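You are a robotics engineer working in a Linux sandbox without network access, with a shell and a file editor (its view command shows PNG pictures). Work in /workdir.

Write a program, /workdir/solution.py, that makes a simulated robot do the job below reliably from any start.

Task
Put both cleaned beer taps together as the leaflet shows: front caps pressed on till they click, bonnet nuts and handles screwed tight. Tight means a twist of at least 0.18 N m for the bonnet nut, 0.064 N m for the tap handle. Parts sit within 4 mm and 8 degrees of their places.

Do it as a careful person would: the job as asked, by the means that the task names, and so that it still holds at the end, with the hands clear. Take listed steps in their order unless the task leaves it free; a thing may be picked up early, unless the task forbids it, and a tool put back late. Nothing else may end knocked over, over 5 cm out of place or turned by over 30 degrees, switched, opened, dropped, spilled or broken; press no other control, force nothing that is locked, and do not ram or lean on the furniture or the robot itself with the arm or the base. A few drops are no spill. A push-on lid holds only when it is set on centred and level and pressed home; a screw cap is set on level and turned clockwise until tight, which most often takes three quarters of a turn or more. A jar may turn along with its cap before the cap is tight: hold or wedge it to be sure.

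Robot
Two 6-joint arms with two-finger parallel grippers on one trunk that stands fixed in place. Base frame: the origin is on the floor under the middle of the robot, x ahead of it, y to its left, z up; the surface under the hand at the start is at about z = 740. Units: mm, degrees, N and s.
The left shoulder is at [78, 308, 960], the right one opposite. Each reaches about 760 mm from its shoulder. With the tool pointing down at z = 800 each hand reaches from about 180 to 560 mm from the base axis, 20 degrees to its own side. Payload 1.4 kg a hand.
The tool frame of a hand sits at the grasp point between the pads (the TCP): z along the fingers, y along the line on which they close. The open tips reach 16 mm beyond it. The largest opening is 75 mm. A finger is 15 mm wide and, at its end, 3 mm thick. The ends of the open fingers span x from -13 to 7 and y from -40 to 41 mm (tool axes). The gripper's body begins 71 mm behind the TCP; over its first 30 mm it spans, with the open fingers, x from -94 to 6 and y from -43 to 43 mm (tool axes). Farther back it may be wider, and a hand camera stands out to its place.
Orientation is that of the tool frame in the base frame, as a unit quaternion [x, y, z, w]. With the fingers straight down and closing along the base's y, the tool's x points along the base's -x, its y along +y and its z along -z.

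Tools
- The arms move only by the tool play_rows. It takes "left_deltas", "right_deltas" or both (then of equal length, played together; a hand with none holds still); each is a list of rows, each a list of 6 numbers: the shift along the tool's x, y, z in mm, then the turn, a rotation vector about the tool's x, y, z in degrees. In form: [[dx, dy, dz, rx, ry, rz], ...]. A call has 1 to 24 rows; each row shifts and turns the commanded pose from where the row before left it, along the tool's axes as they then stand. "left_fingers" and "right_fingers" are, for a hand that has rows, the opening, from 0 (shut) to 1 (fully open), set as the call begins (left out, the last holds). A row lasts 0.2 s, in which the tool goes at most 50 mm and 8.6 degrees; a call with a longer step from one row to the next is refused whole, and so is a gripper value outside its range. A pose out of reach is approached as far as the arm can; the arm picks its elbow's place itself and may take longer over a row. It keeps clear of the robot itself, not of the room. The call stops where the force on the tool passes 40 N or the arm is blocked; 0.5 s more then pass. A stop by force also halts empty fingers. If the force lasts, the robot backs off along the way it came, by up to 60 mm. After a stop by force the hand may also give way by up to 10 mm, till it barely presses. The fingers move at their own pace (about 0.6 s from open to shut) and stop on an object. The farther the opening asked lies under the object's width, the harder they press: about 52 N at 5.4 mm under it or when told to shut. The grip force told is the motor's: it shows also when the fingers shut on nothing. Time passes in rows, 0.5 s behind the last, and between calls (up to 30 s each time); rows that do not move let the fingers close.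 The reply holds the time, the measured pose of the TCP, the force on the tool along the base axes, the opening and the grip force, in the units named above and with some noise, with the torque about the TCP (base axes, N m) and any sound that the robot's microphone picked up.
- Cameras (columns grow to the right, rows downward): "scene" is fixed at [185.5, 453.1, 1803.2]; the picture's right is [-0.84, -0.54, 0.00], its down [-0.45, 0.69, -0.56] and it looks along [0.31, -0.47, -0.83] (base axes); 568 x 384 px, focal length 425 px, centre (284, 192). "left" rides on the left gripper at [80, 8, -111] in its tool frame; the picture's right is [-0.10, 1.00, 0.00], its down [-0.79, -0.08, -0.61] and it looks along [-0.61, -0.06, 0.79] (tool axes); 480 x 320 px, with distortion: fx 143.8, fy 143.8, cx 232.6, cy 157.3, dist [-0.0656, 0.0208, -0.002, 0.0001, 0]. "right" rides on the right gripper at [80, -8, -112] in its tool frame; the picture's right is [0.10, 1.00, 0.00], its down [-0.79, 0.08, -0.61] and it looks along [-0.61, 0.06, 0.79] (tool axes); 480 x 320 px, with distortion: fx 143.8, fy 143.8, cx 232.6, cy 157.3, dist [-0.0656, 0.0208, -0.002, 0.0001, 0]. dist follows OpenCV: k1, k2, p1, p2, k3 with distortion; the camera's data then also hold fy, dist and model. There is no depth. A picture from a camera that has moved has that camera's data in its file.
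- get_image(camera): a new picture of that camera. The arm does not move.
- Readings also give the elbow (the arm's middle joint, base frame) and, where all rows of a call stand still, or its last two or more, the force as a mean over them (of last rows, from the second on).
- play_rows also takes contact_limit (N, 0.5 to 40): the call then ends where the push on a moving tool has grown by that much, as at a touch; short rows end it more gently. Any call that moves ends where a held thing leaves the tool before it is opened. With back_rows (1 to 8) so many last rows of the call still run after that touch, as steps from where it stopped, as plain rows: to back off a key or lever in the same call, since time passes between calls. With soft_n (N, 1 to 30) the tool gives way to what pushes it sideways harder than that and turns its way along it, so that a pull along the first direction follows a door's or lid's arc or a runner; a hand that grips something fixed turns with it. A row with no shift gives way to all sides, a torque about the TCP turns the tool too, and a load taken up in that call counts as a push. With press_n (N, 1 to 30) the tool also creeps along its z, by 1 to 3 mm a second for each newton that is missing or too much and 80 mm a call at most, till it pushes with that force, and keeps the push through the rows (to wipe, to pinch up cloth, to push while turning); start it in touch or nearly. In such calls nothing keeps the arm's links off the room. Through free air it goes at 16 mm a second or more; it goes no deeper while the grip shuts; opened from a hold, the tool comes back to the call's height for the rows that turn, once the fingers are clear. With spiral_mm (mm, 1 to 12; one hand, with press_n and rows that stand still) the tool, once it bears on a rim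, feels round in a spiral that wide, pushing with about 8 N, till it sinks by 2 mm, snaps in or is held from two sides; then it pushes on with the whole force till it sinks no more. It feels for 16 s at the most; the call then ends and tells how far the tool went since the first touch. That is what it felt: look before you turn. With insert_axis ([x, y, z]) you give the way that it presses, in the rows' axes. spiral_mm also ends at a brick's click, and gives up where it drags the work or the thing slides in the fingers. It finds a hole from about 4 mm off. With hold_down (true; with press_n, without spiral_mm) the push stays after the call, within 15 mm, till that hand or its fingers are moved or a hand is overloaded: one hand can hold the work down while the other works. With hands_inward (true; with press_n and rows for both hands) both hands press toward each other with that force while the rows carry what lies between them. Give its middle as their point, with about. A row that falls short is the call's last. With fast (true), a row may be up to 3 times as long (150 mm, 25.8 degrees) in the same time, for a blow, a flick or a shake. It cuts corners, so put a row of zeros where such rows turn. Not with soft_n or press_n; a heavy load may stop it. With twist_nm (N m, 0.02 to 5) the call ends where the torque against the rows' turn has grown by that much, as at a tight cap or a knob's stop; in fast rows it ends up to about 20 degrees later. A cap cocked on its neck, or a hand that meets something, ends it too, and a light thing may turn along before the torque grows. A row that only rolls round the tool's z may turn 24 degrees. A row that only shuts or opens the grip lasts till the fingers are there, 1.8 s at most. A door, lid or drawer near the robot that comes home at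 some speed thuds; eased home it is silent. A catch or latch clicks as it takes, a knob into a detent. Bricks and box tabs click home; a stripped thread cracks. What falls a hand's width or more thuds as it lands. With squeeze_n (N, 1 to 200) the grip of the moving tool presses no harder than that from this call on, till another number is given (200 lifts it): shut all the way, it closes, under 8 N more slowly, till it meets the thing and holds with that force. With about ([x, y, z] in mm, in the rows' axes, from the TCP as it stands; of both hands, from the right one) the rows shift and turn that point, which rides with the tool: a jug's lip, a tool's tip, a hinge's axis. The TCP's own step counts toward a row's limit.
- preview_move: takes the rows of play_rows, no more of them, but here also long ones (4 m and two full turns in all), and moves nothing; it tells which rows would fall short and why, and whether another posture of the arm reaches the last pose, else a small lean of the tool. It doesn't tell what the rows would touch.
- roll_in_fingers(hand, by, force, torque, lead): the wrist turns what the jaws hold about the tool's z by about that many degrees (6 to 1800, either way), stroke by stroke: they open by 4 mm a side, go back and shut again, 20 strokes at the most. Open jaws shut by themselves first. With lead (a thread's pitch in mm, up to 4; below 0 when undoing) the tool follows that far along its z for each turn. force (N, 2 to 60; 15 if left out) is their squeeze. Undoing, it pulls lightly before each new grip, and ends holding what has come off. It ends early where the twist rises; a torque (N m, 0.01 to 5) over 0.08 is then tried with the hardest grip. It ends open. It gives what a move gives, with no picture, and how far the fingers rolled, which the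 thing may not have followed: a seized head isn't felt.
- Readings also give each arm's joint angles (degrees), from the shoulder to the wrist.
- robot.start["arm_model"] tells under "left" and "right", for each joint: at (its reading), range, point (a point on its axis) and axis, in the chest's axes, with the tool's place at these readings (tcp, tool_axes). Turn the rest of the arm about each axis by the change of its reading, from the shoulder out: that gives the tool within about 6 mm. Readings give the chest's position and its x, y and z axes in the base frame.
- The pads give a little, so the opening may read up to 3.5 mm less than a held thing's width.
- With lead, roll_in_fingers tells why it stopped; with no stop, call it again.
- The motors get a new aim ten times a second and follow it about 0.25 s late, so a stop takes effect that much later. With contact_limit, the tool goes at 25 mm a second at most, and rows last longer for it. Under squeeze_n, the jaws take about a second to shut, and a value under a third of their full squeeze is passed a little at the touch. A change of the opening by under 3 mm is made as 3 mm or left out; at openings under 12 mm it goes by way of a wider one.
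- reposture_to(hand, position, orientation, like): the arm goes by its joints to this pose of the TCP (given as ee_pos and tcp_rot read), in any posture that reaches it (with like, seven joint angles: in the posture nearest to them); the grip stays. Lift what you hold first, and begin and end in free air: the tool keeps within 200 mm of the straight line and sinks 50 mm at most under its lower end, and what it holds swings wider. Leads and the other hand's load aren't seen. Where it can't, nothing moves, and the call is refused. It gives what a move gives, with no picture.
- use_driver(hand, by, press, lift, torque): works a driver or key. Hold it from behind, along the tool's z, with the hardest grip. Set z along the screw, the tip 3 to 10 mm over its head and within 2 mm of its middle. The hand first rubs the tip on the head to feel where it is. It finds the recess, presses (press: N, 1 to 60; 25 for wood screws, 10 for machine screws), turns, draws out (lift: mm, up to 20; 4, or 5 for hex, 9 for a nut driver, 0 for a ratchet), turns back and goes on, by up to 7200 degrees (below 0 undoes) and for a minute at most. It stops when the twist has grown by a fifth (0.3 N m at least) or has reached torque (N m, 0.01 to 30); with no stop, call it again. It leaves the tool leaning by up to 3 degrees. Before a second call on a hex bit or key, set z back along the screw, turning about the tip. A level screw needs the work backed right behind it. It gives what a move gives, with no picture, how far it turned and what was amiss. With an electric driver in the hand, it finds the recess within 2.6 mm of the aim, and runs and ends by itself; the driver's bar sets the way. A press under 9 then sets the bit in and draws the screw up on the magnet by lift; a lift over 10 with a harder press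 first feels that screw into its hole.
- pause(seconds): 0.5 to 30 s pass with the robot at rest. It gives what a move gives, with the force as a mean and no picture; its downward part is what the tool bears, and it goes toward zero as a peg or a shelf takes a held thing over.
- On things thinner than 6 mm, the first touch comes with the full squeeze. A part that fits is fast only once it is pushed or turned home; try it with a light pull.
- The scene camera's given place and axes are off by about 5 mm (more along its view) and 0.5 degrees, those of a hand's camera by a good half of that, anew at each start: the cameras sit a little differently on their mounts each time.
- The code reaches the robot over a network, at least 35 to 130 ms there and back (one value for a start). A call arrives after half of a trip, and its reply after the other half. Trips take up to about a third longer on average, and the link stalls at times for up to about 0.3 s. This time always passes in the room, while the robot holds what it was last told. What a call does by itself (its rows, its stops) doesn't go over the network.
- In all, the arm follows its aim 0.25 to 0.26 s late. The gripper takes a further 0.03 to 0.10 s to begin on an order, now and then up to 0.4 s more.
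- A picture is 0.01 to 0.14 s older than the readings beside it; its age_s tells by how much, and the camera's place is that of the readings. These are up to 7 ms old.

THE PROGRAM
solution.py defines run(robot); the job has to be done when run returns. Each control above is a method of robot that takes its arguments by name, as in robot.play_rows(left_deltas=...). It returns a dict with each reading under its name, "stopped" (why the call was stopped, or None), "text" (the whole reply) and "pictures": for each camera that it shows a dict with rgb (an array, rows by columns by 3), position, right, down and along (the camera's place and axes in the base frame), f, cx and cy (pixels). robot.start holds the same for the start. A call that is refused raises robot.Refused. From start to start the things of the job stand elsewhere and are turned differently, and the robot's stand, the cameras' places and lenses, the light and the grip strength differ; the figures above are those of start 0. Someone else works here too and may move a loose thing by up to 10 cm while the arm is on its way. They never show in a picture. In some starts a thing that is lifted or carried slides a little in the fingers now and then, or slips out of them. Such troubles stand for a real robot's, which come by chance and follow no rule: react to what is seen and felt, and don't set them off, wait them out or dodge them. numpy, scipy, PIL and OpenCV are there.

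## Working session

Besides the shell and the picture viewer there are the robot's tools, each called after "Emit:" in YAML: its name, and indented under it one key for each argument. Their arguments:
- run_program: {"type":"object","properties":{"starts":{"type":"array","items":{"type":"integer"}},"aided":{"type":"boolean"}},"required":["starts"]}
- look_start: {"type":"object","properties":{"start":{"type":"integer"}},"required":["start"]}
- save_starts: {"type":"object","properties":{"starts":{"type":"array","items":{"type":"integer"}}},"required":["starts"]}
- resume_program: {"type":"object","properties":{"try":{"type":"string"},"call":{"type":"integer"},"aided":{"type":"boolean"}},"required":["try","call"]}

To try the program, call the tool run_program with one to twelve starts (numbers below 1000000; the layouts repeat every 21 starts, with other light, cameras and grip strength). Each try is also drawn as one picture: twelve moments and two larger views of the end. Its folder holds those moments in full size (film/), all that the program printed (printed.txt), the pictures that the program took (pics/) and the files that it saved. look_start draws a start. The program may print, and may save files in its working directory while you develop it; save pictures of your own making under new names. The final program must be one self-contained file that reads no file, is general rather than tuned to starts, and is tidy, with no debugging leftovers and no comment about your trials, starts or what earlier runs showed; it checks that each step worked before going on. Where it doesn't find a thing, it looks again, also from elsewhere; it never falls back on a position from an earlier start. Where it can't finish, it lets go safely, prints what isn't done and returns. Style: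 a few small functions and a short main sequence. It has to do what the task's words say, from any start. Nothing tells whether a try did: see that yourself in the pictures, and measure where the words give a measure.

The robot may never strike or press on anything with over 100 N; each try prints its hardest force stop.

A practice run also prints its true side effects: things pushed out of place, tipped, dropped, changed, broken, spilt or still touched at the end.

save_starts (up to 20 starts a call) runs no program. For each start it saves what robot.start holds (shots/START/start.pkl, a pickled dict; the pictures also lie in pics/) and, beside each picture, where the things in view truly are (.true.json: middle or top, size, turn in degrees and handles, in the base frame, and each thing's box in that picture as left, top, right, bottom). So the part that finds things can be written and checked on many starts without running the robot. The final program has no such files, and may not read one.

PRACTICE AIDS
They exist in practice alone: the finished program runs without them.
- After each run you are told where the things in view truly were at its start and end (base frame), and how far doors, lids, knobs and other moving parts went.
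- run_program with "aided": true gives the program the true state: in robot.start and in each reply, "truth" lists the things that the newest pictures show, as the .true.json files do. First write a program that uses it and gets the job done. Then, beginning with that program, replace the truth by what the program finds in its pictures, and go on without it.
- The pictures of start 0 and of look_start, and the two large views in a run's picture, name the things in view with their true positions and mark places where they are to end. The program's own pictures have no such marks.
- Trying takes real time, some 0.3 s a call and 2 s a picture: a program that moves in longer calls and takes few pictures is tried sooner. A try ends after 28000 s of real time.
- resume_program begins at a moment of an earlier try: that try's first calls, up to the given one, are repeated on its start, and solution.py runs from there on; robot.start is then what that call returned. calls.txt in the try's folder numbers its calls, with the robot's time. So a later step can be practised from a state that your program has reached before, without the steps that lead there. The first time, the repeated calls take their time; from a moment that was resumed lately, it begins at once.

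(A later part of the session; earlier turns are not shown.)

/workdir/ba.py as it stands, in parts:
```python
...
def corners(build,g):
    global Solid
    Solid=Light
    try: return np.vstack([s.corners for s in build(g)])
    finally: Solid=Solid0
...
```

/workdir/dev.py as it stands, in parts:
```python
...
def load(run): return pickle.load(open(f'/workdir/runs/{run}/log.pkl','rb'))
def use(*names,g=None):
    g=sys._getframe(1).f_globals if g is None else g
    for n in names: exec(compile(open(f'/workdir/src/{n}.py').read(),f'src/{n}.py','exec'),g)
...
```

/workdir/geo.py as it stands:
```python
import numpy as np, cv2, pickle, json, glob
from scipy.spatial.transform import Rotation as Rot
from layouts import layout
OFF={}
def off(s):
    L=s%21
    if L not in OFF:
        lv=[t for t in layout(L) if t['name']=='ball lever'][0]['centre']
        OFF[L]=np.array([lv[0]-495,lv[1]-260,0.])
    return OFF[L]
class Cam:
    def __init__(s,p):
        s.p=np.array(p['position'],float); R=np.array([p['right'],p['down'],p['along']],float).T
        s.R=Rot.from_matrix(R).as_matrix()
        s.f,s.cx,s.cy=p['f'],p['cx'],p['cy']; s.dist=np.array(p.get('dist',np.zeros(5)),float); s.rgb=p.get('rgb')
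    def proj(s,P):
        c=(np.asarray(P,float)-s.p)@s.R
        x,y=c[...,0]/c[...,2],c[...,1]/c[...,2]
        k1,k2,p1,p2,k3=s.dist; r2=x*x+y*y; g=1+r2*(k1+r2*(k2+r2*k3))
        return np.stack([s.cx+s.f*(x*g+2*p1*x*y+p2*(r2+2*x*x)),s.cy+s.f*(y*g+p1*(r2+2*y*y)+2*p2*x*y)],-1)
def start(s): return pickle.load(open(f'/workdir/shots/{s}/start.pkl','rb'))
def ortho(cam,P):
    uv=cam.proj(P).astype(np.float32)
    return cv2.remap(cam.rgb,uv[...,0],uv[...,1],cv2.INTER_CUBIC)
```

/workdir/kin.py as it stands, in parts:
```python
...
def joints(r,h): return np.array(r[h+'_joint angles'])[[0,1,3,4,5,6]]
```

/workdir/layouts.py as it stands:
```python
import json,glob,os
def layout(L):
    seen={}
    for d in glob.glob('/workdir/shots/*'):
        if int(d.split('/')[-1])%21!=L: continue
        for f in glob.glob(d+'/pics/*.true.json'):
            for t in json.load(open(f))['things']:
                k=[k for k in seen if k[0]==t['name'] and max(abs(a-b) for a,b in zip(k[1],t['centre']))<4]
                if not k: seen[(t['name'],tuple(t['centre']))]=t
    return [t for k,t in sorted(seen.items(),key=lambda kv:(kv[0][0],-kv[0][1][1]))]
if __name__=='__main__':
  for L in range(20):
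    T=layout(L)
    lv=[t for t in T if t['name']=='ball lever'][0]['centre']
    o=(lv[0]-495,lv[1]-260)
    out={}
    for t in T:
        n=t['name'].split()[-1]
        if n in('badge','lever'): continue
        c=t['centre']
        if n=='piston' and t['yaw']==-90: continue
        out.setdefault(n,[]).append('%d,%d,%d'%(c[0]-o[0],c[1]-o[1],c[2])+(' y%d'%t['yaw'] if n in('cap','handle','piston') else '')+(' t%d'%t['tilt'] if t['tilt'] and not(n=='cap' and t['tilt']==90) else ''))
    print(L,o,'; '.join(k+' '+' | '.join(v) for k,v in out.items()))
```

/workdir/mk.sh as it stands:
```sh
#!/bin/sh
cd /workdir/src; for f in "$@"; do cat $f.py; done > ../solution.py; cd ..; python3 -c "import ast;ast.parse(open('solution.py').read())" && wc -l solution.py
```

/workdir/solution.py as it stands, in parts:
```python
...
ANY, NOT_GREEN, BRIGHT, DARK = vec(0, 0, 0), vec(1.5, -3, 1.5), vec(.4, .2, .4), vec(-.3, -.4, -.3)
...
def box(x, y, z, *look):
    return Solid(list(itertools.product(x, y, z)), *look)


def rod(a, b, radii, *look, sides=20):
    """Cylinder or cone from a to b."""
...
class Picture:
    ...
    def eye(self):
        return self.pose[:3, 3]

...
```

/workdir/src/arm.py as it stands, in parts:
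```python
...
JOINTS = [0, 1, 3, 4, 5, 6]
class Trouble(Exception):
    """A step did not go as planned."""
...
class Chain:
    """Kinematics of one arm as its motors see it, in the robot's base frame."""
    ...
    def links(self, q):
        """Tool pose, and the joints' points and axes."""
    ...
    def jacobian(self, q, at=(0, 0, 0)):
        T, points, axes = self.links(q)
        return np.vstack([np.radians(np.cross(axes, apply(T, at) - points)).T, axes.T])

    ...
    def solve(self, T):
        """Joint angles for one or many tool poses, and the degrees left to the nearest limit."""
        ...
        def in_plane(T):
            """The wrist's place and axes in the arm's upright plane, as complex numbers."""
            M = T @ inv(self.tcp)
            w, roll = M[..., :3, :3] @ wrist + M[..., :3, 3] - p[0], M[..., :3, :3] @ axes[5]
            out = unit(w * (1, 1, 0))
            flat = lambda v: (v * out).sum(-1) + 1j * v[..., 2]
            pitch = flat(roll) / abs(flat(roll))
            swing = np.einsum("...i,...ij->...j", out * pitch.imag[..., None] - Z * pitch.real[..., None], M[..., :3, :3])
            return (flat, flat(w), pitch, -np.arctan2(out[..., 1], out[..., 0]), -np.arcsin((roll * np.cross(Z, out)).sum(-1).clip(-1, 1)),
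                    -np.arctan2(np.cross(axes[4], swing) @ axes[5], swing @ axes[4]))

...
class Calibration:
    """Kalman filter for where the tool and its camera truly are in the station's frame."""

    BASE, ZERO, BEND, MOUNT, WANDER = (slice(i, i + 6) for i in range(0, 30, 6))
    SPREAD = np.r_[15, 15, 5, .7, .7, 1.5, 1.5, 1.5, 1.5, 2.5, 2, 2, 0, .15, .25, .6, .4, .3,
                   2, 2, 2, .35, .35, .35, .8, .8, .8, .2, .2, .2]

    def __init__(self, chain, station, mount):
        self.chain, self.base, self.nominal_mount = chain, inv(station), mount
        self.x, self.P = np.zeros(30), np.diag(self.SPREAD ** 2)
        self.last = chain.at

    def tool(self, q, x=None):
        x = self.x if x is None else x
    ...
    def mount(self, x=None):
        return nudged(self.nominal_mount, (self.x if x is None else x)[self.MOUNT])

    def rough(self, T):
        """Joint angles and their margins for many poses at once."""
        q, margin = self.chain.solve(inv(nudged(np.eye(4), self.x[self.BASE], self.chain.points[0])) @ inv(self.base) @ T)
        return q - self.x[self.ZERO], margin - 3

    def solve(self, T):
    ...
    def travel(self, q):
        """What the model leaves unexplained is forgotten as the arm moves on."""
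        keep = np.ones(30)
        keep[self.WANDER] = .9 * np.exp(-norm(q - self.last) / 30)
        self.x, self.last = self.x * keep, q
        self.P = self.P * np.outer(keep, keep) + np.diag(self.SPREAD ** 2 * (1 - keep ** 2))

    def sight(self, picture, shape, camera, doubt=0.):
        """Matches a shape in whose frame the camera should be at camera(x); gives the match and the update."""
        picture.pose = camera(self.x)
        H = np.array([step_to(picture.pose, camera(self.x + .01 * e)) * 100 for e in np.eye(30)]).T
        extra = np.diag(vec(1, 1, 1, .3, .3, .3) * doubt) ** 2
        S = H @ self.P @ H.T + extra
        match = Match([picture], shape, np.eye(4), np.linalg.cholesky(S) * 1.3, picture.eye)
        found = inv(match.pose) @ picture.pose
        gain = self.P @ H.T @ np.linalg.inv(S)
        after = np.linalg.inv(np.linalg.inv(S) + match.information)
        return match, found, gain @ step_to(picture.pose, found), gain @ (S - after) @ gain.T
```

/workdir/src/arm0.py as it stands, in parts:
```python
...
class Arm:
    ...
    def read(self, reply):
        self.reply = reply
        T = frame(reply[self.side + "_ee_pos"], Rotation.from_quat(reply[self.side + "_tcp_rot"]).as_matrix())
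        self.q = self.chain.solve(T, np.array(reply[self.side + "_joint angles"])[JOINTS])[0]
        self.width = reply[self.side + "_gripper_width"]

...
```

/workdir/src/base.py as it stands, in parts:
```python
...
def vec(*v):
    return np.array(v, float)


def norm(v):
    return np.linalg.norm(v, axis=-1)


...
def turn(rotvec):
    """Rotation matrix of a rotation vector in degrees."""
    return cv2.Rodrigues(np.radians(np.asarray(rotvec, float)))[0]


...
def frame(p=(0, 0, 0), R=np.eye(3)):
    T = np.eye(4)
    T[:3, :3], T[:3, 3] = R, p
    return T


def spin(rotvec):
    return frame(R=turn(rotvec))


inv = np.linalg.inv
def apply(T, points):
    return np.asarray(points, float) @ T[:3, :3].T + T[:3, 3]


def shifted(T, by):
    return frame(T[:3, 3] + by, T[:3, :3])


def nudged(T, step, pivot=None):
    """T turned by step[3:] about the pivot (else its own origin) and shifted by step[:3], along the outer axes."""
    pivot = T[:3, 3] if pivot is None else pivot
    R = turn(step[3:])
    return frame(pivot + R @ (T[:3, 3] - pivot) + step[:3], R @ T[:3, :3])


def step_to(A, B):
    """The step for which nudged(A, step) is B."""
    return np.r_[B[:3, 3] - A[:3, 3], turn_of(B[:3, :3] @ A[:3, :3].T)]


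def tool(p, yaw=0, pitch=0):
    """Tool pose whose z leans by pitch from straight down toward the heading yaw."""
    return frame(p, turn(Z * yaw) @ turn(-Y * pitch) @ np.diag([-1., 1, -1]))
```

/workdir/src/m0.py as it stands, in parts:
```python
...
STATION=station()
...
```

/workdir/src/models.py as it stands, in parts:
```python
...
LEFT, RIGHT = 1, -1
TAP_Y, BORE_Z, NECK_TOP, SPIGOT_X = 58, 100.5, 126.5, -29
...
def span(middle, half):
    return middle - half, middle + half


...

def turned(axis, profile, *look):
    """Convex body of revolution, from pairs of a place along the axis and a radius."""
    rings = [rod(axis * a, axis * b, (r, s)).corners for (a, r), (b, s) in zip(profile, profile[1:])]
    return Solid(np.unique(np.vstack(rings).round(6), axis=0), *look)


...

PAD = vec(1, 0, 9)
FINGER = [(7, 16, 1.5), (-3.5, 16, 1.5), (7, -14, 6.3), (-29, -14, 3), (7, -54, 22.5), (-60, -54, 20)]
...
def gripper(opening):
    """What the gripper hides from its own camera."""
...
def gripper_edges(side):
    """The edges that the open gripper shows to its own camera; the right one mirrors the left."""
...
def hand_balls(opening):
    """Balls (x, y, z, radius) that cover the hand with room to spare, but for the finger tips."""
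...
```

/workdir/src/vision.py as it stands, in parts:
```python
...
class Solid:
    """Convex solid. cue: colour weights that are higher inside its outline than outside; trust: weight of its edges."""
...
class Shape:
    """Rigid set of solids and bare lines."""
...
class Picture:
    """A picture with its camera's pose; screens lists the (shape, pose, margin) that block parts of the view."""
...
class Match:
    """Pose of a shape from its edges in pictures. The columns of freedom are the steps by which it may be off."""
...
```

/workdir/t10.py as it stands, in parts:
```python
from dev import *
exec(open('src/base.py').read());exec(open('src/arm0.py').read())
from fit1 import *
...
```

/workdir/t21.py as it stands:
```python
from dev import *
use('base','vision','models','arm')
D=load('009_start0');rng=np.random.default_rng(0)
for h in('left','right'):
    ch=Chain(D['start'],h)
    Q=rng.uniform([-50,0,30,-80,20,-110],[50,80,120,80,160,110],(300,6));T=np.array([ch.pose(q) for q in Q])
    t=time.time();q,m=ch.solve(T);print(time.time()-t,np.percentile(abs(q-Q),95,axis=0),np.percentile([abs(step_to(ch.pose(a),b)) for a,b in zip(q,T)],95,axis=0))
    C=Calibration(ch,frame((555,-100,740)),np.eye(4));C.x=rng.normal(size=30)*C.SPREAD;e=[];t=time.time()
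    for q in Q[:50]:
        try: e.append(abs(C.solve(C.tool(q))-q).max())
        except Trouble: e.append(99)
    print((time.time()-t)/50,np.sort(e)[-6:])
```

View /workdir/start0/pics/000_scene.png

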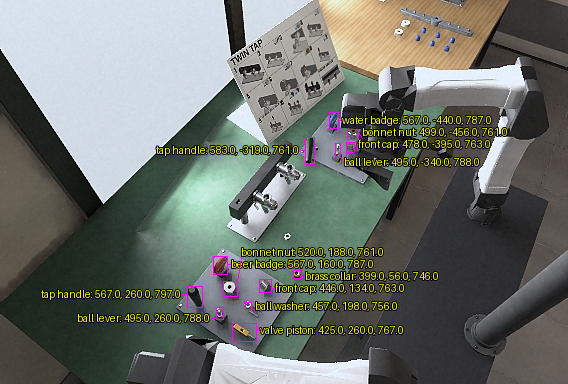

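```bash
cd /workdir; ls pics; cat > t22.py <<'E'
from dev import *
use('base','vision','models','arm')
D=load('009_start0')
for h in('left','right'):
    ch=Chain(D['start'],h)
    print(ch.at,ch.limits);print(ch.points);print(ch.axes);print(ch.tcp)
E
python3 t22.py; cat runs/009_start0/printed.txt | tail -40
```

```text
a.png
b.png
leaf.png
m0.png
m12.png
m16.png
m4.png
m8.png
[-24.73   6.66  90.94  82.43  90.36 -24.2 ] [[-148.  -88.    2.  -88.    2. -118.]
 [ 173.  118.  175.   88.  178.  118.]]
[[  59.92  299.98  919.1 ]
 [  78.12  308.27  960.  ]
 [ 105.93  321.16 1222.2 ]
 [ 333.77  425.97 1249.3 ]
 [ 369.58  442.45 1175.3 ]
 [ 333.57  426.17 1140.  ]]
[[ 0.    0.   -1.  ]
 [-0.42  0.91  0.  ]
 [-0.42  0.91  0.  ]
 [-0.42  0.91  0.  ]
 [ 0.91  0.42 -0.  ]
 [ 0.   -0.01  1.  ]]
[[  -1.     -0.01   -0.    289.17]
 [  -0.01    1.      0.01  426.48]
 [   0.      0.01   -1.   1009.1 ]
 [   0.      0.      0.      1.  ]]
[25.41  6.1  90.89 83.04 89.48 24.85] [[-148.  -88.    2.  -88.    2. -118.]
 [ 173.  118.  175.   88.  178.  118.]]
[[  59.68 -300.02  919.1 ]
 [  77.78 -291.43  960.  ]
 [ 103.09 -279.44 1222.5 ]
 [ 329.33 -172.03 1252.2 ]
 [ 365.04 -155.15 1178.2 ]
 [ 329.23 -171.73 1142.9 ]]
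[[ 0.    0.    1.  ]
 [-0.43  0.9   0.  ]
 [-0.43  0.9   0.  ]
 [-0.43  0.9   0.  ]
 [-0.9  -0.43  0.  ]
 [-0.    0.01 -1.  ]]
[[  -1.     -0.01   -0.    284.63]
 [  -0.01    1.      0.01 -171.11]
 [   0.      0.01   -1.   1012.1 ]
 [   0.      0.      0.      1.  ]]
real 244 cpu 17
```

```bash
cd /workdir; python3 - <<'E'
s=open('src/arm.py').read()
s=s.replace("return (flat, flat(w), pitch, -np.arctan2(out[..., 1], out[..., 0]), -np.arcsin((roll * np.cross(Z, out)).sum(-1).clip(-1, 1)),\n                    -np.arctan2(",
"return (flat, flat(w), pitch, np.arctan2(out[..., 1], out[..., 0]) * np.sign(axes[0, 2]),\n                    -np.arcsin((roll * np.cross(Z, out)).sum(-1).clip(-1, 1)),\n                    -np.arctan2(")
open('src/arm.py','w').write(s)
E
python3 t21.py
```

```text
0.0011513233184814453 [0.01 0.01 0.02 0.01 0.01 0.02] [0.04 0.07 0.02 0.01 0.01 0.02]
0.0036226654052734374 [0. 0. 0. 0. 0. 0.]
0.0008251667022705078 [0.   0.01 0.03 0.01 0.   0.01] [0.03 0.05 0.04 0.   0.01 0.01]
0.003610687255859375 [0. 0. 0. 0. 0. 0.]
```

View /workdir/pics/leaf.png

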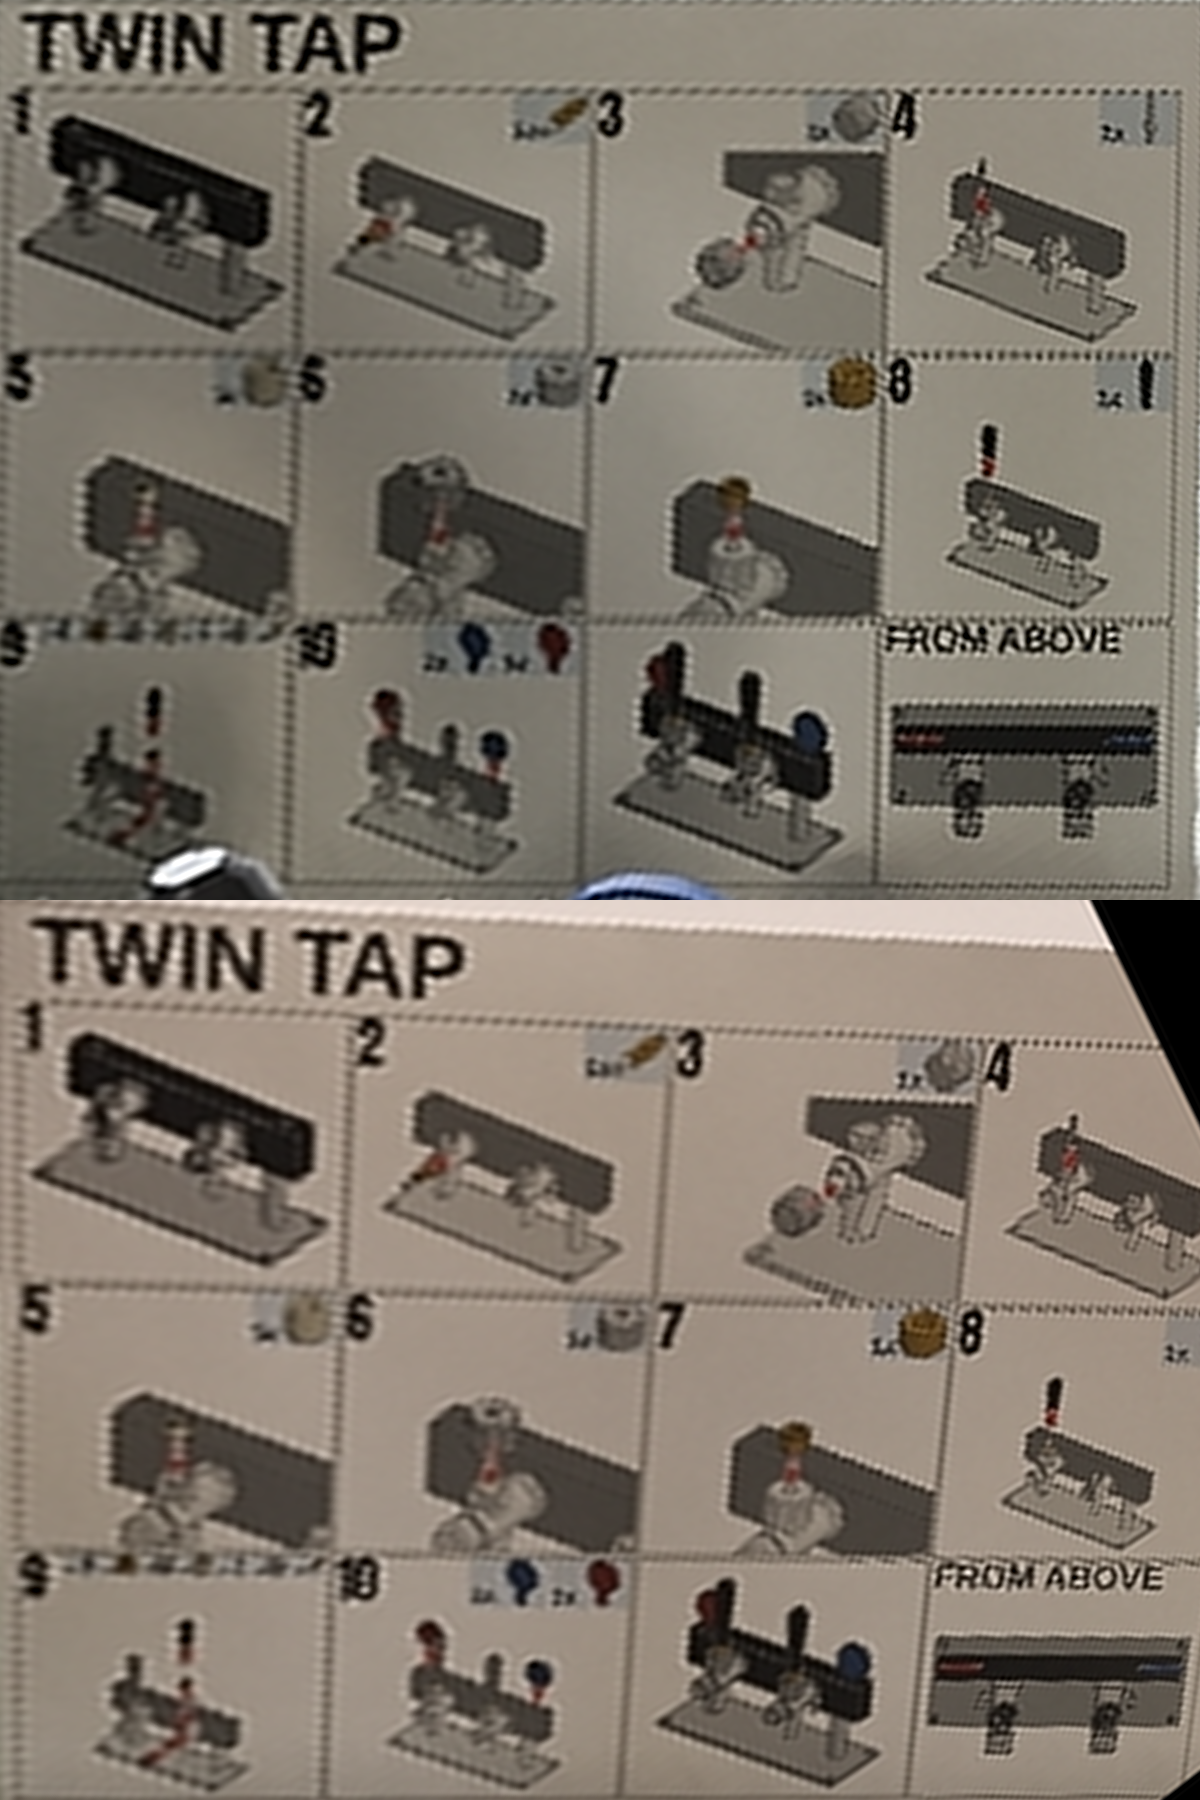

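```bash
cd /workdir
cat > src/move.py <<'E'
class Arm:
    """Moves one arm to true poses in the station's frame, in spite of the friction in its soft joints."""

    SAG = vec(0, .15, .35, -.15, 0, 0)
    KNEE = vec(.13, .1, .16, .2, .08, .14)
    GAIN = vec(.92, .95, .98, .86, .73, .89)
    SCATTER = vec(.07, .13, .17, .12, .07, .07)

    def __init__(self, robot, side, station):
        self.robot, self.side, self.name = robot, side, "left" if side == LEFT else "right"
        self.chain = Chain(robot.start, self.name)
        self.read(robot.start)
        self.command, self.held = None, None
        picture = Picture(robot.start["pictures"][self.name])
        self.model = Calibration(self.chain, station, inv(self.chain.pose(self.q)) @ picture.pose)
        self.model.learn(*self.model.sight(picture, gripper_edges(side), self.model.mount))

    def read(self, reply):
        told = frame(reply[self.name + "_ee_pos"], Rotation.from_quat(reply[self.name + "_tcp_rot"]).as_matrix())
        q = np.array(reply[self.name + "_joint angles"])[JOINTS]
        J = self.chain.jacobian(q)
        self.q = q + np.linalg.solve(J.T @ J + np.eye(6), J.T @ step_to(self.chain.pose(q), told))
        self.reply, self.width = reply, reply[self.name + "_gripper_width"]

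    @property
    def pose(self):
        return self.model.tool(self.q)

    def picture(self, screens):
        """A new picture, placed by the station's edges in it; the calibration learns from it."""
        picture, model = Picture(self.robot.get_image(camera=self.name)["pictures"][self.name]), self.model
        model.travel(self.q)
        picture.screens = screens + [(gripper(round(self.width)), self.pose, 2)]
        picture.placed = model.learn(*model.sight(picture, STATION, lambda x: model.tool(self.q, x) @ model.mount(x)))
        picture.pose = self.pose @ model.mount()
        picture.screens = [(gripper(round(self.width)), self.pose, 1)]
        return picture

    def friction(self, q):
        """How far each joint's aim has to lead before the joint moves."""
        _, points, axes = self.chain.links(q)
        out = (points[2:4] - points[1]) @ np.cross(axes[1], Z)
        return vec(.42, np.clip(.51 + .00176 * out.sum(), .6, 1.8), .98, .98, .75, .78)

    def reposture(self, q):
        """Goes by the joints; after this the commanded pose is known exactly."""
        T = self.chain.pose(q - self.SAG)
        self.read(self.robot.reposture_to(hand=self.name, position=T[:3, 3].tolist(), like=np.insert(q, 2, 0).tolist(),
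                                          orientation=Rotation.from_matrix(T[:3, :3]).as_quat().tolist()))
        self.command = T

    def rows(self, rows, **options):
        self.read(self.robot.play_rows(**{self.name + "_deltas": rows}, **options))
        if self.reply["stopped"]:
            self.command = self.chain.pose(self.q - self.SAG)
            raise Trouble(self.reply["stopped"])

    def play(self, aims, **options):
        rows = []
        for q in aims:
            step = step_to(self.command, self.chain.pose(np.clip(q - self.SAG, *self.chain.limits)))
            n = int(max(norm(step[:3]) / 48, norm(step[3:]) / 8.4)) + 1
            for _ in range(n):
                rows.append((step.reshape(2, 3) / n @ self.command[:3, :3]).ravel().tolist())
                self.command = nudged(self.command, step / n)
        for i in range(0, len(rows), 24):
            self.rows(rows[i:i + 24], **options)

    def fingers(self, opening, squeeze=200):
        self.rows([[0] * 6], squeeze_n=squeeze, **{self.name + "_fingers": min(opening / 75, 1)})

    def follow(self, poses):
        """One pose for each row; every joint's aim leads by its friction."""
        path = [self.q] + [self.model.solve(T) for T in poses]
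        lead, aims = np.zeros(6), []
        for a, b in zip(path, path[1:]):
            lead = np.clip(lead + (b - a) / .15, -1, 1)
            aims.append(b + lead * self.friction(b))
        self.play(aims + [aims[-1], path[-1]])

    def line(self, *goals, speed=30):
        self.follow(glide([self.pose, *goals], speed))

    def pulse(self, dq, extra=0):
        """A small step of some joints while the others stick."""
        beyond = self.KNEE * np.log(np.expm1(np.clip(abs(dq) / self.GAIN / self.KNEE, .01, 200)))
        aim = self.q + np.sign(dq) * (self.friction(self.q) + beyond + extra)
        self.play([aim, aim, self.q + dq * .8])

    def best_step(self, error, tolerance, at):
        """Joint step with the least expected error; joints that would only add scatter stay still."""
        J = np.array([step_to(self.pose @ frame(at), self.model.tool(self.q + .1 * e) @ frame(at)) * 10 for e in np.eye(6)]).T
        A, b = J / tolerance[:, None], error / tolerance
        gain = (A ** 2).sum(0)
        best = (b @ b, np.zeros(6))
        for used in map(np.array, list(itertools.product((False, True), repeat=6))[1:]):
            dq, B = np.zeros(6), A[:, used]
            dq[used] = np.linalg.solve(B.T @ B + np.diag(.04 * gain[used]), B.T @ b)
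            cost = ((b - A @ dq) ** 2).sum() + gain[used] @ (self.SCATTER ** 2 + .04 * dq ** 2)[used]
            best = min(best, (cost, dq), key=lambda c: c[0])
        return best[1]

    def settle(self, goal, tolerance, at=PAD, lean=1.2):
        """Pulses until the tool's point `at` is within the tolerance along each axis."""
        tolerance, extra = np.r_[np.broadcast_to(tolerance, 3), [lean] * 3], np.zeros((2, 6))
        for _ in range(12):
            error = step_to(self.pose @ frame(at), goal @ frame(at))
            dq = self.best_step(error, tolerance, at) * (abs(error) > tolerance).any()
            if not dq.any():
                return
            before, way = self.q, (dq > 0).astype(int)
            self.pulse(dq, extra[way, range(6)])
            extra[way, range(6)] += np.clip(.6 * (dq - self.q + before) * np.sign(dq), -.3, .3)


E
python3 - <<'E'
s=open('src/arm.py').read()
s=s.replace('''        return match, found, gain @ step_to(picture.pose, found), gain @ (S - after) @ gain.T
''','''        return match, gain @ step_to(picture.pose, found), gain @ (S - after) @ gain.T

    def learn(self, match, dx, dP):
        self.match = match
        if match.support > .4:
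            self.x, self.P = self.x + dx, self.P - dP
        return match.support > .4
''')
open('src/arm.py','w').write(s)
s=open('src/base.py').read()
s=s.replace('''def tool(p, yaw''','''def glide(poses, speed):
    """Poses along straight lines through the given ones, at most speed apart, easing in and out."""
    steps = [step_to(A, B) for A, B in zip(poses, poses[1:])]
    ends = np.cumsum([0] + [max(norm(s[:3]), norm(s[3:]) * 5.5, .01) for s in steps])
    eased = np.sin(np.linspace(-np.pi / 2, np.pi / 2, int(ends[-1] / speed * 1.5) + 3)[1:]) / 2 + .5
    places = np.interp(eased * ends[-1], ends, range(len(ends))) * .999999
    return np.array([nudged(poses[int(t)], steps[int(t)] * (t % 1)) for t in places])


def tool(p, yaw''')
open('src/base.py','w').write(s)
E
cat > t23.py <<'E'
from dev import *
use('base','vision','models','arm','move')
import geo
class R: pass
for run in('009_start0','009_start2','009_start4','009_start13'):
  D=load(run);R.start=D['start']
  for side in(1,-1):
    a=Arm(R,side,frame((555,-100,740)));print(run,side,a.model.match.support,a.model.x[18:24],np.sqrt(np.diag(a.model.P))[18:24])
    e=[]
    for n,k,r in D['log']:
        if a.name+'_ee_pos' in r:
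            a.read(r);told = frame(r[a.name + "_ee_pos"], Rotation.from_quat(r[a.name + "_tcp_rot"]).as_matrix())
            e.append(np.r_[step_to(a.chain.pose(a.q),told),a.q-np.array(r[a.name+'_joint angles'])[JOINTS]])
    print(np.std(e,0),np.abs(np.mean(e,0)).max())
print(r.keys())
E
export OMP_NUM_THREADS=1 OPENBLAS_NUM_THREADS=1; python3 t23.py
```

```text
009_start0 1 0.6983831024223315 [ 5.28 -0.47 -6.21 -0.01  0.42  0.05] [0.25 0.49 0.25 0.1  0.18 0.21]
[0.01 0.01 0.01 0.03 0.05 0.03 0.03 0.03 0.03 0.03 0.02 0.02] 0.020771543304832142
009_start0 -1 0.7567466519938696 [-0.89 -0.04 -2.25 -0.34  0.19 -0.14] [0.23 0.48 0.21 0.09 0.16 0.21]
[0.01 0.01 0.01 0.03 0.04 0.04 0.04 0.04 0.03 0.03 0.03 0.02] 0.0406788080634325
009_start2 1 0.5661626786612609 [-1.05 -3.68 -1.09 -0.49 -0.49  0.26] [0.26 0.51 0.23 0.1  0.18 0.22]
[0.01 0.01 0.01 0.03 0.04 0.03 0.03 0.03 0.03 0.03 0.03 0.02] 0.039069013990269734
009_start2 -1 0.699014211641888 [ 2.99  1.18 -4.08 -0.32  0.25 -0.41] [0.25 0.52 0.24 0.1  0.17 0.22]
[0.01 0.01 0.01 0.03 0.04 0.03 0.03 0.04 0.03 0.03 0.03 0.02] 0.03817471083431832
009_start4 1 0.6599183737566129 [-1.54  1.11  0.55 -0.05 -0.23 -0.17] [0.23 0.5  0.22 0.1  0.17 0.21]
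[0.01 0.01 0.01 0.03 0.04 0.03 0.04 0.04 0.03 0.03 0.02 0.03] 0.05310662833611422
009_start4 -1 0.7527003556141773 [ 0.17 -0.96  0.36  0.19 -0.19 -0.21] [0.23 0.48 0.22 0.1  0.16 0.21]
[0.01 0.01 0.01 0.03 0.04 0.04 0.03 0.04 0.03 0.03 0.03 0.03] 0.03866171676646771
009_start13 1 0.725422327149905 [-0.17  1.42 -1.77 -0.06 -0.39 -0.23] [0.24 0.49 0.22 0.1  0.17 0.21]
[0.01 0.01 0.01 0.04 0.04 0.04 0.04 0.03 0.03 0.03 0.03 0.03] 0.03177270545290681
009_start13 -1 0.707920649854975 [-2.3  -0.79  1.11 -0.05  0.02 -0.17] [0.26 0.5  0.22 0.11 0.18 0.2 ]
[0.01 0.01 0.01 0.03 0.04 0.03 0.04 0.03 0.03 0.02 0.02 0.02] 0.02291520190155478
dict_keys(['stopped', 'text', 'time_s', 'left_ee_pos', 'left_tcp_rot', 'left_ft_force', 'left_mean force', 'left_wrist_torque', 'left_gripper_width', 'left_finger_force', 'left_joint angles', 'left_elbow', 'right_ee_pos', 'right_tcp_rot', 'right_ft_force', 'right_mean force', 'right_wrist_torque', 'right_gripper_width', 'right_finger_force', 'right_joint angles', 'right_elbow', "left joints allow a turn about the tool's z of", 'chest position', 'chest axes', 'truth', 'pictures'])
```

```bash
cd /workdir; python3 - <<'E'
s=open('src/arm.py').read()
s=s.replace("2, 2, 2, .35, .35, .35,","2.5, 2, 3, .35, .35, .35,")
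open('src/arm.py','w').write(s)
s=open('src/models.py').read()
a=s.index('def turned(');b=s.index('PAD = vec')
s=s[:a]+'''def turned(profile, *look):
    """Convex body of revolution about z, from pairs of a height and a radius."""
    rings = [rod(Z * a, Z * b, (r, s)).corners for (a, r), (b, s) in zip(profile, profile[1:])]
    return Solid(np.unique(np.vstack(rings).round(6), axis=0), *look)


def hole(at, radius):
    return rod(Z * at * .9, Z * (at + np.sign(at) * .2), radius, DARK)


class Kind:
    """A kind of part; it goes on along its -z. grip: where along z it is held; width: the opening there."""

    def __init__(self, name, solids, grip, width, round=True):
        self.name, self.shape, self.grip, self.width, self.round = name, Shape(solids), grip, width, round
        self.corners = np.vstack([s.corners for s in solids])
        self.half = self.corners[:, 2].max().round()


BRASS = vec(.9, .1, -1)
PISTON = Kind("piston", [box(span(0, 5.5), span(0, 5.5), (-26, 15), BRASS), rod(Z * 14, Z * 34, 3.5, ANY, .6),
                         rod(Z * -25.9, Z * -34, (5.3, 1.5), ANY, .5), box((4, 5.7), span(0, 2.5), (-7.5, .5), DARK)], 10, 11, False)
CAP = Kind("front cap", [turned([(10, 11), (8, 13.2), (-10, 13.2)]), hole(-10, 10.3)], 2, 26.5)
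LEVER = Kind("ball lever", [rod(Z * -6, Z * 34, 3.9), rod(Z * -34, Z * -16, 2.5, ANY, .5),
                            turned([(-11 - 8 * np.cos(a), 8 * np.sin(a)) for a in np.linspace(.35, 2.65, 7)])], 22, 8)
WASHER = Kind("ball washer", [rod(Z * -6, Z * 6, 8), hole(6, 4.4), hole(-6, 4.4)], 3, 16)
NUT = Kind("bonnet nut", [turned([(-11, 16.2), (8.5, 16.2), (11, 14)]), hole(11, 4.6), hole(-11, 12.3)], 2, 32.5)
COLLAR = Kind("brass collar", [rod(Z * -6, Z * 6, 10), hole(6, 4.6), hole(-6, 4.6)], 3, 20)
HANDLE = Kind("tap handle", [turned([(-47, 8), (28, 12.8), (38, 12.5), (44, 9.5), (47, 5)]), hole(-47, 4.3)], -5, 21)
BADGE = Kind("badge", [rod((-3, 0, 10.7), (3, 0, 10.7), 24.8, sides=32), box(span(0, 2.8), span(0, 7), (-35.5, -12))],
             10.7, 49.6, False)

'''+s[b:]
open('src/models.py','w').write(s)
E
cat > src/bench.py <<'E'
# ---------------------------------------------------------------- what stands where, and ways past it

class Part:
    def __init__(self, kind, pose):
        self.kind, self.pose, self.in_hand, self.fitted = kind, pose, None, False


class Bench:
    """The two arms and the parts that are known."""

    def __init__(self, robot, station):
        self.robot, self.parts = robot, []
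        self.arms = {side: Arm(robot, side, station) for side in (LEFT, RIGHT)}

    def look(self, arm, at=None):
        if arm.held:
            arm.held.pose = arm.pose @ arm.held.in_hand
        picture = arm.picture([(p.kind.shape, p.pose, 1.5) for p in self.parts])
        picture.screens += [(STATION, np.eye(4), -1)] + [(p.kind.shape, p.pose, 0) for p in self.parts if p is not at]
        return picture

    def clearance(self, poses, balls, but=(), most=20):
        """The least gap between the balls and anything else, for each pose of their frame."""
        points = (balls[:, :3] @ poses[:, :3, :3].transpose(0, 2, 1) + poses[:, None, :3, 3]).reshape(-1, 3)
        reach = most + balls[:, 3].max()
        gaps = np.minimum(points[:, 2], STATION.gaps(points, reach))
        for part in self.parts:
            if part.in_hand is None and part not in but:
                gaps = np.minimum(gaps, part.kind.shape.gaps(apply(inv(part.pose), points), reach))
        return (gaps.reshape(len(poses), -1) - balls[:, 3]).min(1).clip(None, most)

    def travel(self, arm, goal):
        """Goes to the goal by the shortest way that keeps well clear."""
        start, balls = arm.pose, hand_balls(round(arm.width))
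        if arm.held:
            balls = np.vstack([balls, np.c_[apply(arm.held.in_hand, arm.held.kind.balls[:, :3]), arm.held.kind.balls[:, 3]]])
        ends = self.clearance(np.array([start, goal]), balls)
        lifts = [vec(-back, 0, up) for back in (0, 50, 110) for up in (0, 40, 90, 150)]
        ways = [[start, shifted(start, a), shifted(goal, b), goal] for a in lifts for b in lifts]
        for way in sorted(ways, key=lambda way: norm(np.diff(np.array(way)[:, :3, 3], axis=0)).sum()):
            poses = glide(way, 18)
            away = cdist(poses[:, :3, 3], [start[:3, 3], goal[:3, 3]])
            if (arm.model.rough(poses)[1].min() > 0
                    and (self.clearance(poses, balls) > np.minimum((ends - 1 + away / 6).min(1), 18)).all()):
                return arm.line(*way[1:], speed=40)
        raise Trouble("no clear way")


E
python3 - <<'E'
s=open('/workdir/src/models.py').read()
s=s.replace('''        self.half = self.corners[:, 2].max().round()
''','''        self.half = self.corners[:, 2].max().round()
        heights = np.linspace(-self.half + width / 4, self.half - width / 4, 5)
        self.balls = np.array([(0, 0, z, min(width * .6, 25)) for z in heights])
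''')
open('/workdir/src/models.py','w').write(s)
E
cat > src/aid.py <<'E'
KINDS = {'valve piston': PISTON, 'front cap': CAP, 'ball lever': LEVER, 'ball washer': WASHER, 'bonnet nut': NUT, 'brass collar': COLLAR, 'tap handle': HANDLE, 'beer badge': BADGE, 'water badge': BADGE}
AHEAD = spin(-Y * 90)
def origin(truth):
    lv = [t['centre'] for t in truth if t['name'] == 'ball lever'][0]
    return np.array([lv[0] + 60, lv[1] - (360 if lv[1] > 0 else -240), 740.])
def true_pose(t, O):
    T = frame(np.array(t['centre']) - O, turn(Z * t['yaw']) @ turn(X * t.get('tilt', 0)) @ turn(Z * 90))
    return T @ AHEAD if KINDS[t['name']] in (PISTON, CAP) else T
def fmt(v, n=1): return '[' + ' '.join(f'{x:.{n}f}' for x in np.ravel(v)) + ']'
def aided_bench(robot):
    O = robot.O = origin(robot.start['truth']); robot.note('O', O)
    b = Bench(robot, frame(O))
    b.parts = [Part(KINDS[t['name']], true_pose(t, O)) for t in robot.start['truth'] if t['name'] in KINDS]
    return b
def truth(robot, kind, near):
    T = [t for t in robot.log[-1][2].get('truth', []) if KINDS.get(t['name']) is kind]
    if not T: return None
    t = min(T, key=lambda t: norm(t['centre'] - robot.O - near))
    return f"{fmt(t['centre'] - robot.O, 0)} y{t['yaw']:.0f} t{t.get('tilt', 0):.0f}"
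_look = Bench.look
def look(self, arm, at=None, tag=''):
    p = _look(self, arm, at)
    self.robot.note('pic', arm.name, tag, p.pose, arm.pose, arm.width, arm.model.match.support, [(q.kind.name, q.pose) for q in self.parts])
    return p
Bench.look = look
E
cat > src/e3.py <<'E'
def locate(pictures, part, freedom):
    m = Match(pictures, part.kind.shape, part.pose, freedom)
    print('  loc', fmt(m.step), f'sup {m.support:.2f} n{m.seen}')
    if m.support > .3: part.pose = m.pose
def main(robot):
    b = aided_bench(robot)
    for a in b.arms.values():
        a.reposture(a.model.solve(tool((-230, a.side * 400, 220), 0, 30)))
    a = b.arms[LEFT]
    P = max([p for p in b.parts if p.kind is PISTON], key=lambda p: p.pose[1, 3])
    G = frame(Z * P.kind.grip) @ tool((0, 0, 0), 0, -48) @ frame(-PAD)
    pics = []
    b.travel(a, shifted(P.pose @ G, Z * 90)); pics.append(b.look(a, P)); a.fingers(30)
    a.line(shifted(P.pose @ G, Z * 30)); pics.append(b.look(a, P))
    locate(pics, P, np.diag([2, 2, .5, .5, 1, 3.]))
    a.line(P.pose @ G, speed=15); pics.append(b.look(a, P)); locate(pics, P, np.diag([2, 2, .5, .5, 1, 3.]))
    a.settle(P.pose @ G, 1); print('err', fmt(step_to(a.pose, P.pose @ G)))
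    a.fingers(0); print('w', a.width, a.reply['left_finger_force'])
    b.look(a, P); P.in_hand = inv(a.pose) @ P.pose; a.held = P
    a.line(shifted(a.pose, Z * 50), speed=20)
    seat = frame((-3.5, TAP_Y, BORE_Z)) @ AHEAD
    def hand(pic):
        R = a.pose[:3, :3]; F = np.kron(np.eye(2), R) @ np.diag([1, 1, 1, 1, 3, 1.])
        P.pose = a.pose @ P.in_hand; locate([pic], P, F); P.in_hand = inv(a.pose) @ P.pose
        print('  est', fmt(step_to(seat, P.pose)), 'true', truth(robot, PISTON, P.pose[:3, 3]))
    hand(b.look(a, P))
    at = lambda d: seat @ frame(Z * d) @ inv(P.in_hand)
    b.travel(a, at(80)); hand(b.look(a, P))
    a.line(at(64), speed=10); hand(b.look(a, P))
    a.settle(at(63), (2, .6, .6), apply(P.in_hand, -Z * 30)); hand(b.look(a, P))
    for d in (50, 38, 26):
        a.line(at(d), speed=5); print('F', a.reply['left_ft_force']); hand(b.look(a, P))
    a.fingers(25); a.held = P.in_hand = None; b.look(a, P); print('true', truth(robot, PISTON, P.pose[:3, 3]))
    push = lambda x: tool((x, TAP_Y, BORE_Z - 8), 0, 40) @ frame(-vec(-3.5, 0, 16))
    a.line(push(-80), speed=15); a.fingers(0); b.look(a, P); a.settle(push(-75), (3, 1, 1))
    for x in (-55, -45, -39, -35, -31):
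        a.line(push(x), speed=5); b.look(a, P)
        print('push', x, fmt(step_to(push(x), a.pose)), 'F', a.reply['left_ft_force'], truth(robot, PISTON, P.pose[:3, 3]))
    a.line(push(-80), speed=15); b.look(a, P); print(truth(robot, PISTON, P.pose[:3, 3]))
    # stiffness: press on the bar's front
    T = tool((36, 110, 100), 0, 45) @ frame(-vec(-3.5, 0, 16))
    b.travel(a, shifted(T, -X * 15)); b.look(a); a.line(T, speed=8)
    for d in (5, 10, 15, 20, 25, 30, 40):
        aim = a.model.solve(shifted(T, X * d)); a.play([aim] * 4); robot.note('push', aim, a.q)
        print(d, fmt(aim - a.q), fmt(step_to(T, a.pose)), a.reply['left_mean force'] if 'left_mean force' in a.reply else a.reply['left_ft_force'], a.reply['left_wrist_torque'])
        if abs(a.reply['left_ft_force'][0]) > 28: break
    a.line(shifted(T, -X * 30))
E
./mk.sh base vision models arm move bench rec aid e3
cat > t24.py <<'E'
from dev import *
use('base','vision','models','arm','move','bench','aid')
D=load('009_start0')
print(D['start']['truth'][:3])
class R:
    start=D['start']
    def note(*a):pass
r=R();b=aided_bench(r)
for p in b.parts: print(p.kind.name,fmt(p.pose[:3,3]),fmt(p.pose[:3,2]))
a=b.arms[1]
P = max([p for p in b.parts if p.kind is PISTON], key=lambda p: p.pose[1, 3])
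G = frame(Z * P.kind.grip) @ tool((0, 0, 0), 0, -48) @ frame(-PAD)
print(P.pose@G, b.clearance(np.array([P.pose@G]),hand_balls(30),[P]))
a.line=lambda *w,**k:print([fmt(T[:3,3]) for T in w])
t=time.time();b.travel(a,shifted(P.pose@G,Z*90));print(time.time()-t)
E
python3 t24.py
```

```text
787 solution.py
[{'name': 'valve piston', 'centre': [425.0, 260.0, 767.0], 'size': [11.0, 68.0, 11.0], 'yaw': -90.0, 'tilt': 0, 'foot_top_z': [762.0, 773.0]}, {'name': 'ball lever', 'centre': [495.0, 260.0, 788.0], 'size': [16.0, 16.0, 68.0], 'yaw': -90.0, 'tilt': 0, 'foot_top_z': [754.0, 822.0]}, {'name': 'ball washer', 'centre': [457.0, 198.0, 756.0], 'size': [16.0, 16.0, 12.0], 'yaw': -84.0, 'tilt': 0, 'foot_top_z': [750.0, 762.0]}]
piston [-130.0 360.0 27.0] [-1.0 0.0 0.0]
ball lever [-60.0 360.0 48.0] [0.0 0.0 1.0]
ball washer [-98.0 298.0 16.0] [0.0 0.0 1.0]
brass collar [-156.0 156.0 6.0] [0.0 0.0 1.0]
badge [12.0 260.0 47.0] [0.0 0.0 1.0]
piston [-130.0 -240.0 27.0] [-1.0 0.0 0.0]
ball lever [-60.0 -240.0 48.0] [0.0 0.0 1.0]
brass collar [-140.0 -427.0 6.0] [0.0 0.0 1.0]
badge [12.0 -340.0 47.0] [0.0 0.0 1.0]
front cap [-109.0 234.0 23.0] [-0.0 0.0 -1.0]
bonnet nut [-35.0 288.0 21.0] [0.0 0.0 1.0]
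tap handle [12.0 360.0 57.0] [0.0 0.0 1.0]
front cap [-77.0 -295.0 23.0] [-0.0 0.0 -1.0]
bonnet nut [-56.0 -356.0 21.0] [0.0 0.0 1.0]
tap handle [28.0 -219.0 21.0] [0.5 -0.9 0.1]
[[  -0.74    0.      0.67 -145.28]
 [   0.      1.      0.    360.  ]
 [  -0.67    0.     -0.74   34.36]
 [   0.      0.      0.      1.  ]] [8.2]
['[-265.6 526.4 269.2]', '[-145.3 360.0 124.4]', '[-145.3 360.0 124.4]']
0.005939006805419922
```

```bash
cd /workdir; cat layouts.py; python3 - <<'E'
from layouts import layout
for L in (0,4,6,19):
    for t in layout(L):
        if t['name'] in('front cap',) or (L==0 and t['name'] not in ('ball lever','valve piston')): print(L,t)
E
```

```text
import json,glob,os
def layout(L):
    seen={}
    for d in glob.glob('/workdir/shots/*'):
        if int(d.split('/')[-1])%21!=L: continue
        for f in glob.glob(d+'/pics/*.true.json'):
            for t in json.load(open(f))['things']:
                k=[k for k in seen if k[0]==t['name'] and max(abs(a-b) for a,b in zip(k[1],t['centre']))<4]
                if not k: seen[(t['name'],tuple(t['centre']))]=t
    return [t for k,t in sorted(seen.items(),key=lambda kv:(kv[0][0],-kv[0][1][1]))]
if __name__=='__main__':
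  for L in range(20):
    T=layout(L)
    lv=[t for t in T if t['name']=='ball lever'][0]['centre']
    o=(lv[0]-495,lv[1]-260)
    out={}
    for t in T:
        n=t['name'].split()[-1]
        if n in('badge','lever'): continue
        c=t['centre']
        if n=='piston' and t['yaw']==-90: continue
        out.setdefault(n,[]).append('%d,%d,%d'%(c[0]-o[0],c[1]-o[1],c[2])+(' y%d'%t['yaw'] if n in('cap','handle','piston') else '')+(' t%d'%t['tilt'] if t['tilt'] and not(n=='cap' and t['tilt']==90) else ''))
    print(L,o,'; '.join(k+' '+' | '.join(v) for k,v in out.items()))
0 {'name': 'ball washer', 'centre': [457.0, 198.0, 756.0], 'size': [16.0, 16.0, 12.0], 'yaw': -84.0, 'tilt': 0, 'foot_top_z': [750.0, 762.0], 'box': [245, 303, 252, 311]}
0 {'name': 'ball washer', 'centre': [478.0, -24.0, 746.0], 'size': [16.0, 16.0, 12.0], 'yaw': -47.0, 'tilt': 0, 'foot_top_z': [740.0, 752.0], 'box': [283, 234, 289, 241]}
0 {'name': 'beer badge', 'centre': [567.0, 160.0, 787.0], 'size': [50.0, 6.0, 71.0], 'yaw': -90.0, 'tilt': 0, 'foot_top_z': [752.0, 823.0], 'box': [212, 257, 226, 276]}
0 {'name': 'bonnet nut', 'centre': [520.0, 188.0, 761.0], 'size': [33.0, 33.0, 22.0], 'yaw': -57.0, 'tilt': 0, 'foot_top_z': [750.0, 772.0], 'box': [223, 283, 237, 298]}
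0 {'name': 'bonnet nut', 'centre': [499.0, -456.0, 761.0], 'size': [33.0, 33.0, 22.0], 'yaw': -151.0, 'tilt': 0, 'foot_top_z': [750.0, 772.0], 'box': [341, 128, 352, 140]}
0 {'name': 'brass collar', 'centre': [399.0, 56.0, 746.0], 'size': [20.0, 20.0, 12.0], 'yaw': -64.0, 'tilt': 0, 'foot_top_z': [740.0, 752.0], 'box': [292, 270, 300, 278]}
0 {'name': 'brass collar', 'centre': [415.0, -527.0, 746.0], 'size': [20.0, 20.0, 12.0], 'yaw': -25.0, 'tilt': 0, 'foot_top_z': [740.0, 752.0]}
0 {'name': 'front cap', 'centre': [446.0, 134.0, 763.0], 'size': [27.0, 27.0, 20.0], 'yaw': -105.0, 'tilt': 90, 'foot_top_z': [750.0, 777.0], 'box': [259, 280, 271, 293]}
0 {'name': 'front cap', 'centre': [478.0, -395.0, 763.0], 'size': [27.0, 27.0, 20.0], 'yaw': -74.0, 'tilt': 90, 'foot_top_z': [750.0, 777.0], 'box': [340, 143, 348, 152]}
0 {'name': 'tap handle', 'centre': [567.0, 260.0, 797.0], 'size': [26.0, 26.0, 94.0], 'yaw': -90.0, 'tilt': 0, 'foot_top_z': [750.0, 844.0], 'box': [187, 288, 202, 310]}
0 {'name': 'tap handle', 'centre': [583.0, -319.0, 761.0], 'size': [26.0, 26.0, 94.0], 'yaw': 31.0, 'tilt': 86, 'foot_top_z': [739.0, 782.0], 'box': [300, 138, 308, 165]}
0 {'name': 'water badge', 'centre': [567.0, -440.0, 787.0], 'size': [50.0, 6.0, 71.0], 'yaw': -90.0, 'tilt': 0, 'foot_top_z': [752.0, 823.0], 'box': [322, 113, 331, 129]}
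4 {'name': 'front cap', 'centre': [382.0, 350.0, 768.0], 'size': [27.0, 27.0, 20.0], 'yaw': -90.0, 'tilt': 90, 'foot_top_z': [754.0, 781.0], 'box': [240, 305, 254, 321]}
4 {'name': 'front cap', 'centre': [353.0, -282.0, 760.0], 'size': [27.0, 27.0, 20.0], 'yaw': 11.0, 'tilt': 180, 'foot_top_z': [750.0, 770.0], 'box': [312, 143, 321, 152]}
6 {'name': 'front cap', 'centre': [407.0, 330.0, 764.0], 'size': [27.0, 27.0, 20.0], 'yaw': -87.0, 'tilt': 90, 'foot_top_z': [746.0, 781.0], 'box': [244, 292, 259, 306]}
6 {'name': 'front cap', 'centre': [427.0, -258.0, 763.0], 'size': [27.0, 27.0, 20.0], 'yaw': 92.0, 'tilt': 90, 'foot_top_z': [745.0, 782.0]}
19 {'name': 'front cap', 'centre': [393.0, 249.0, 763.0], 'size': [27.0, 27.0, 20.0], 'yaw': -91.0, 'tilt': 90, 'foot_top_z': [750.0, 777.0]}
19 {'name': 'front cap', 'centre': [393.0, -299.0, 768.0], 'size': [27.0, 27.0, 20.0], 'yaw': -83.0, 'tilt': 91, 'foot_top_z': [754.0, 782.0], 'box': [370, 262, 383, 274]}
```

```bash
cd /workdir; sed -i "s/in (PISTON, CAP) else T/is PISTON else T/" src/aid.py; ./mk.sh base vision models arm move bench rec aid e3
```

```text
787 solution.py
```

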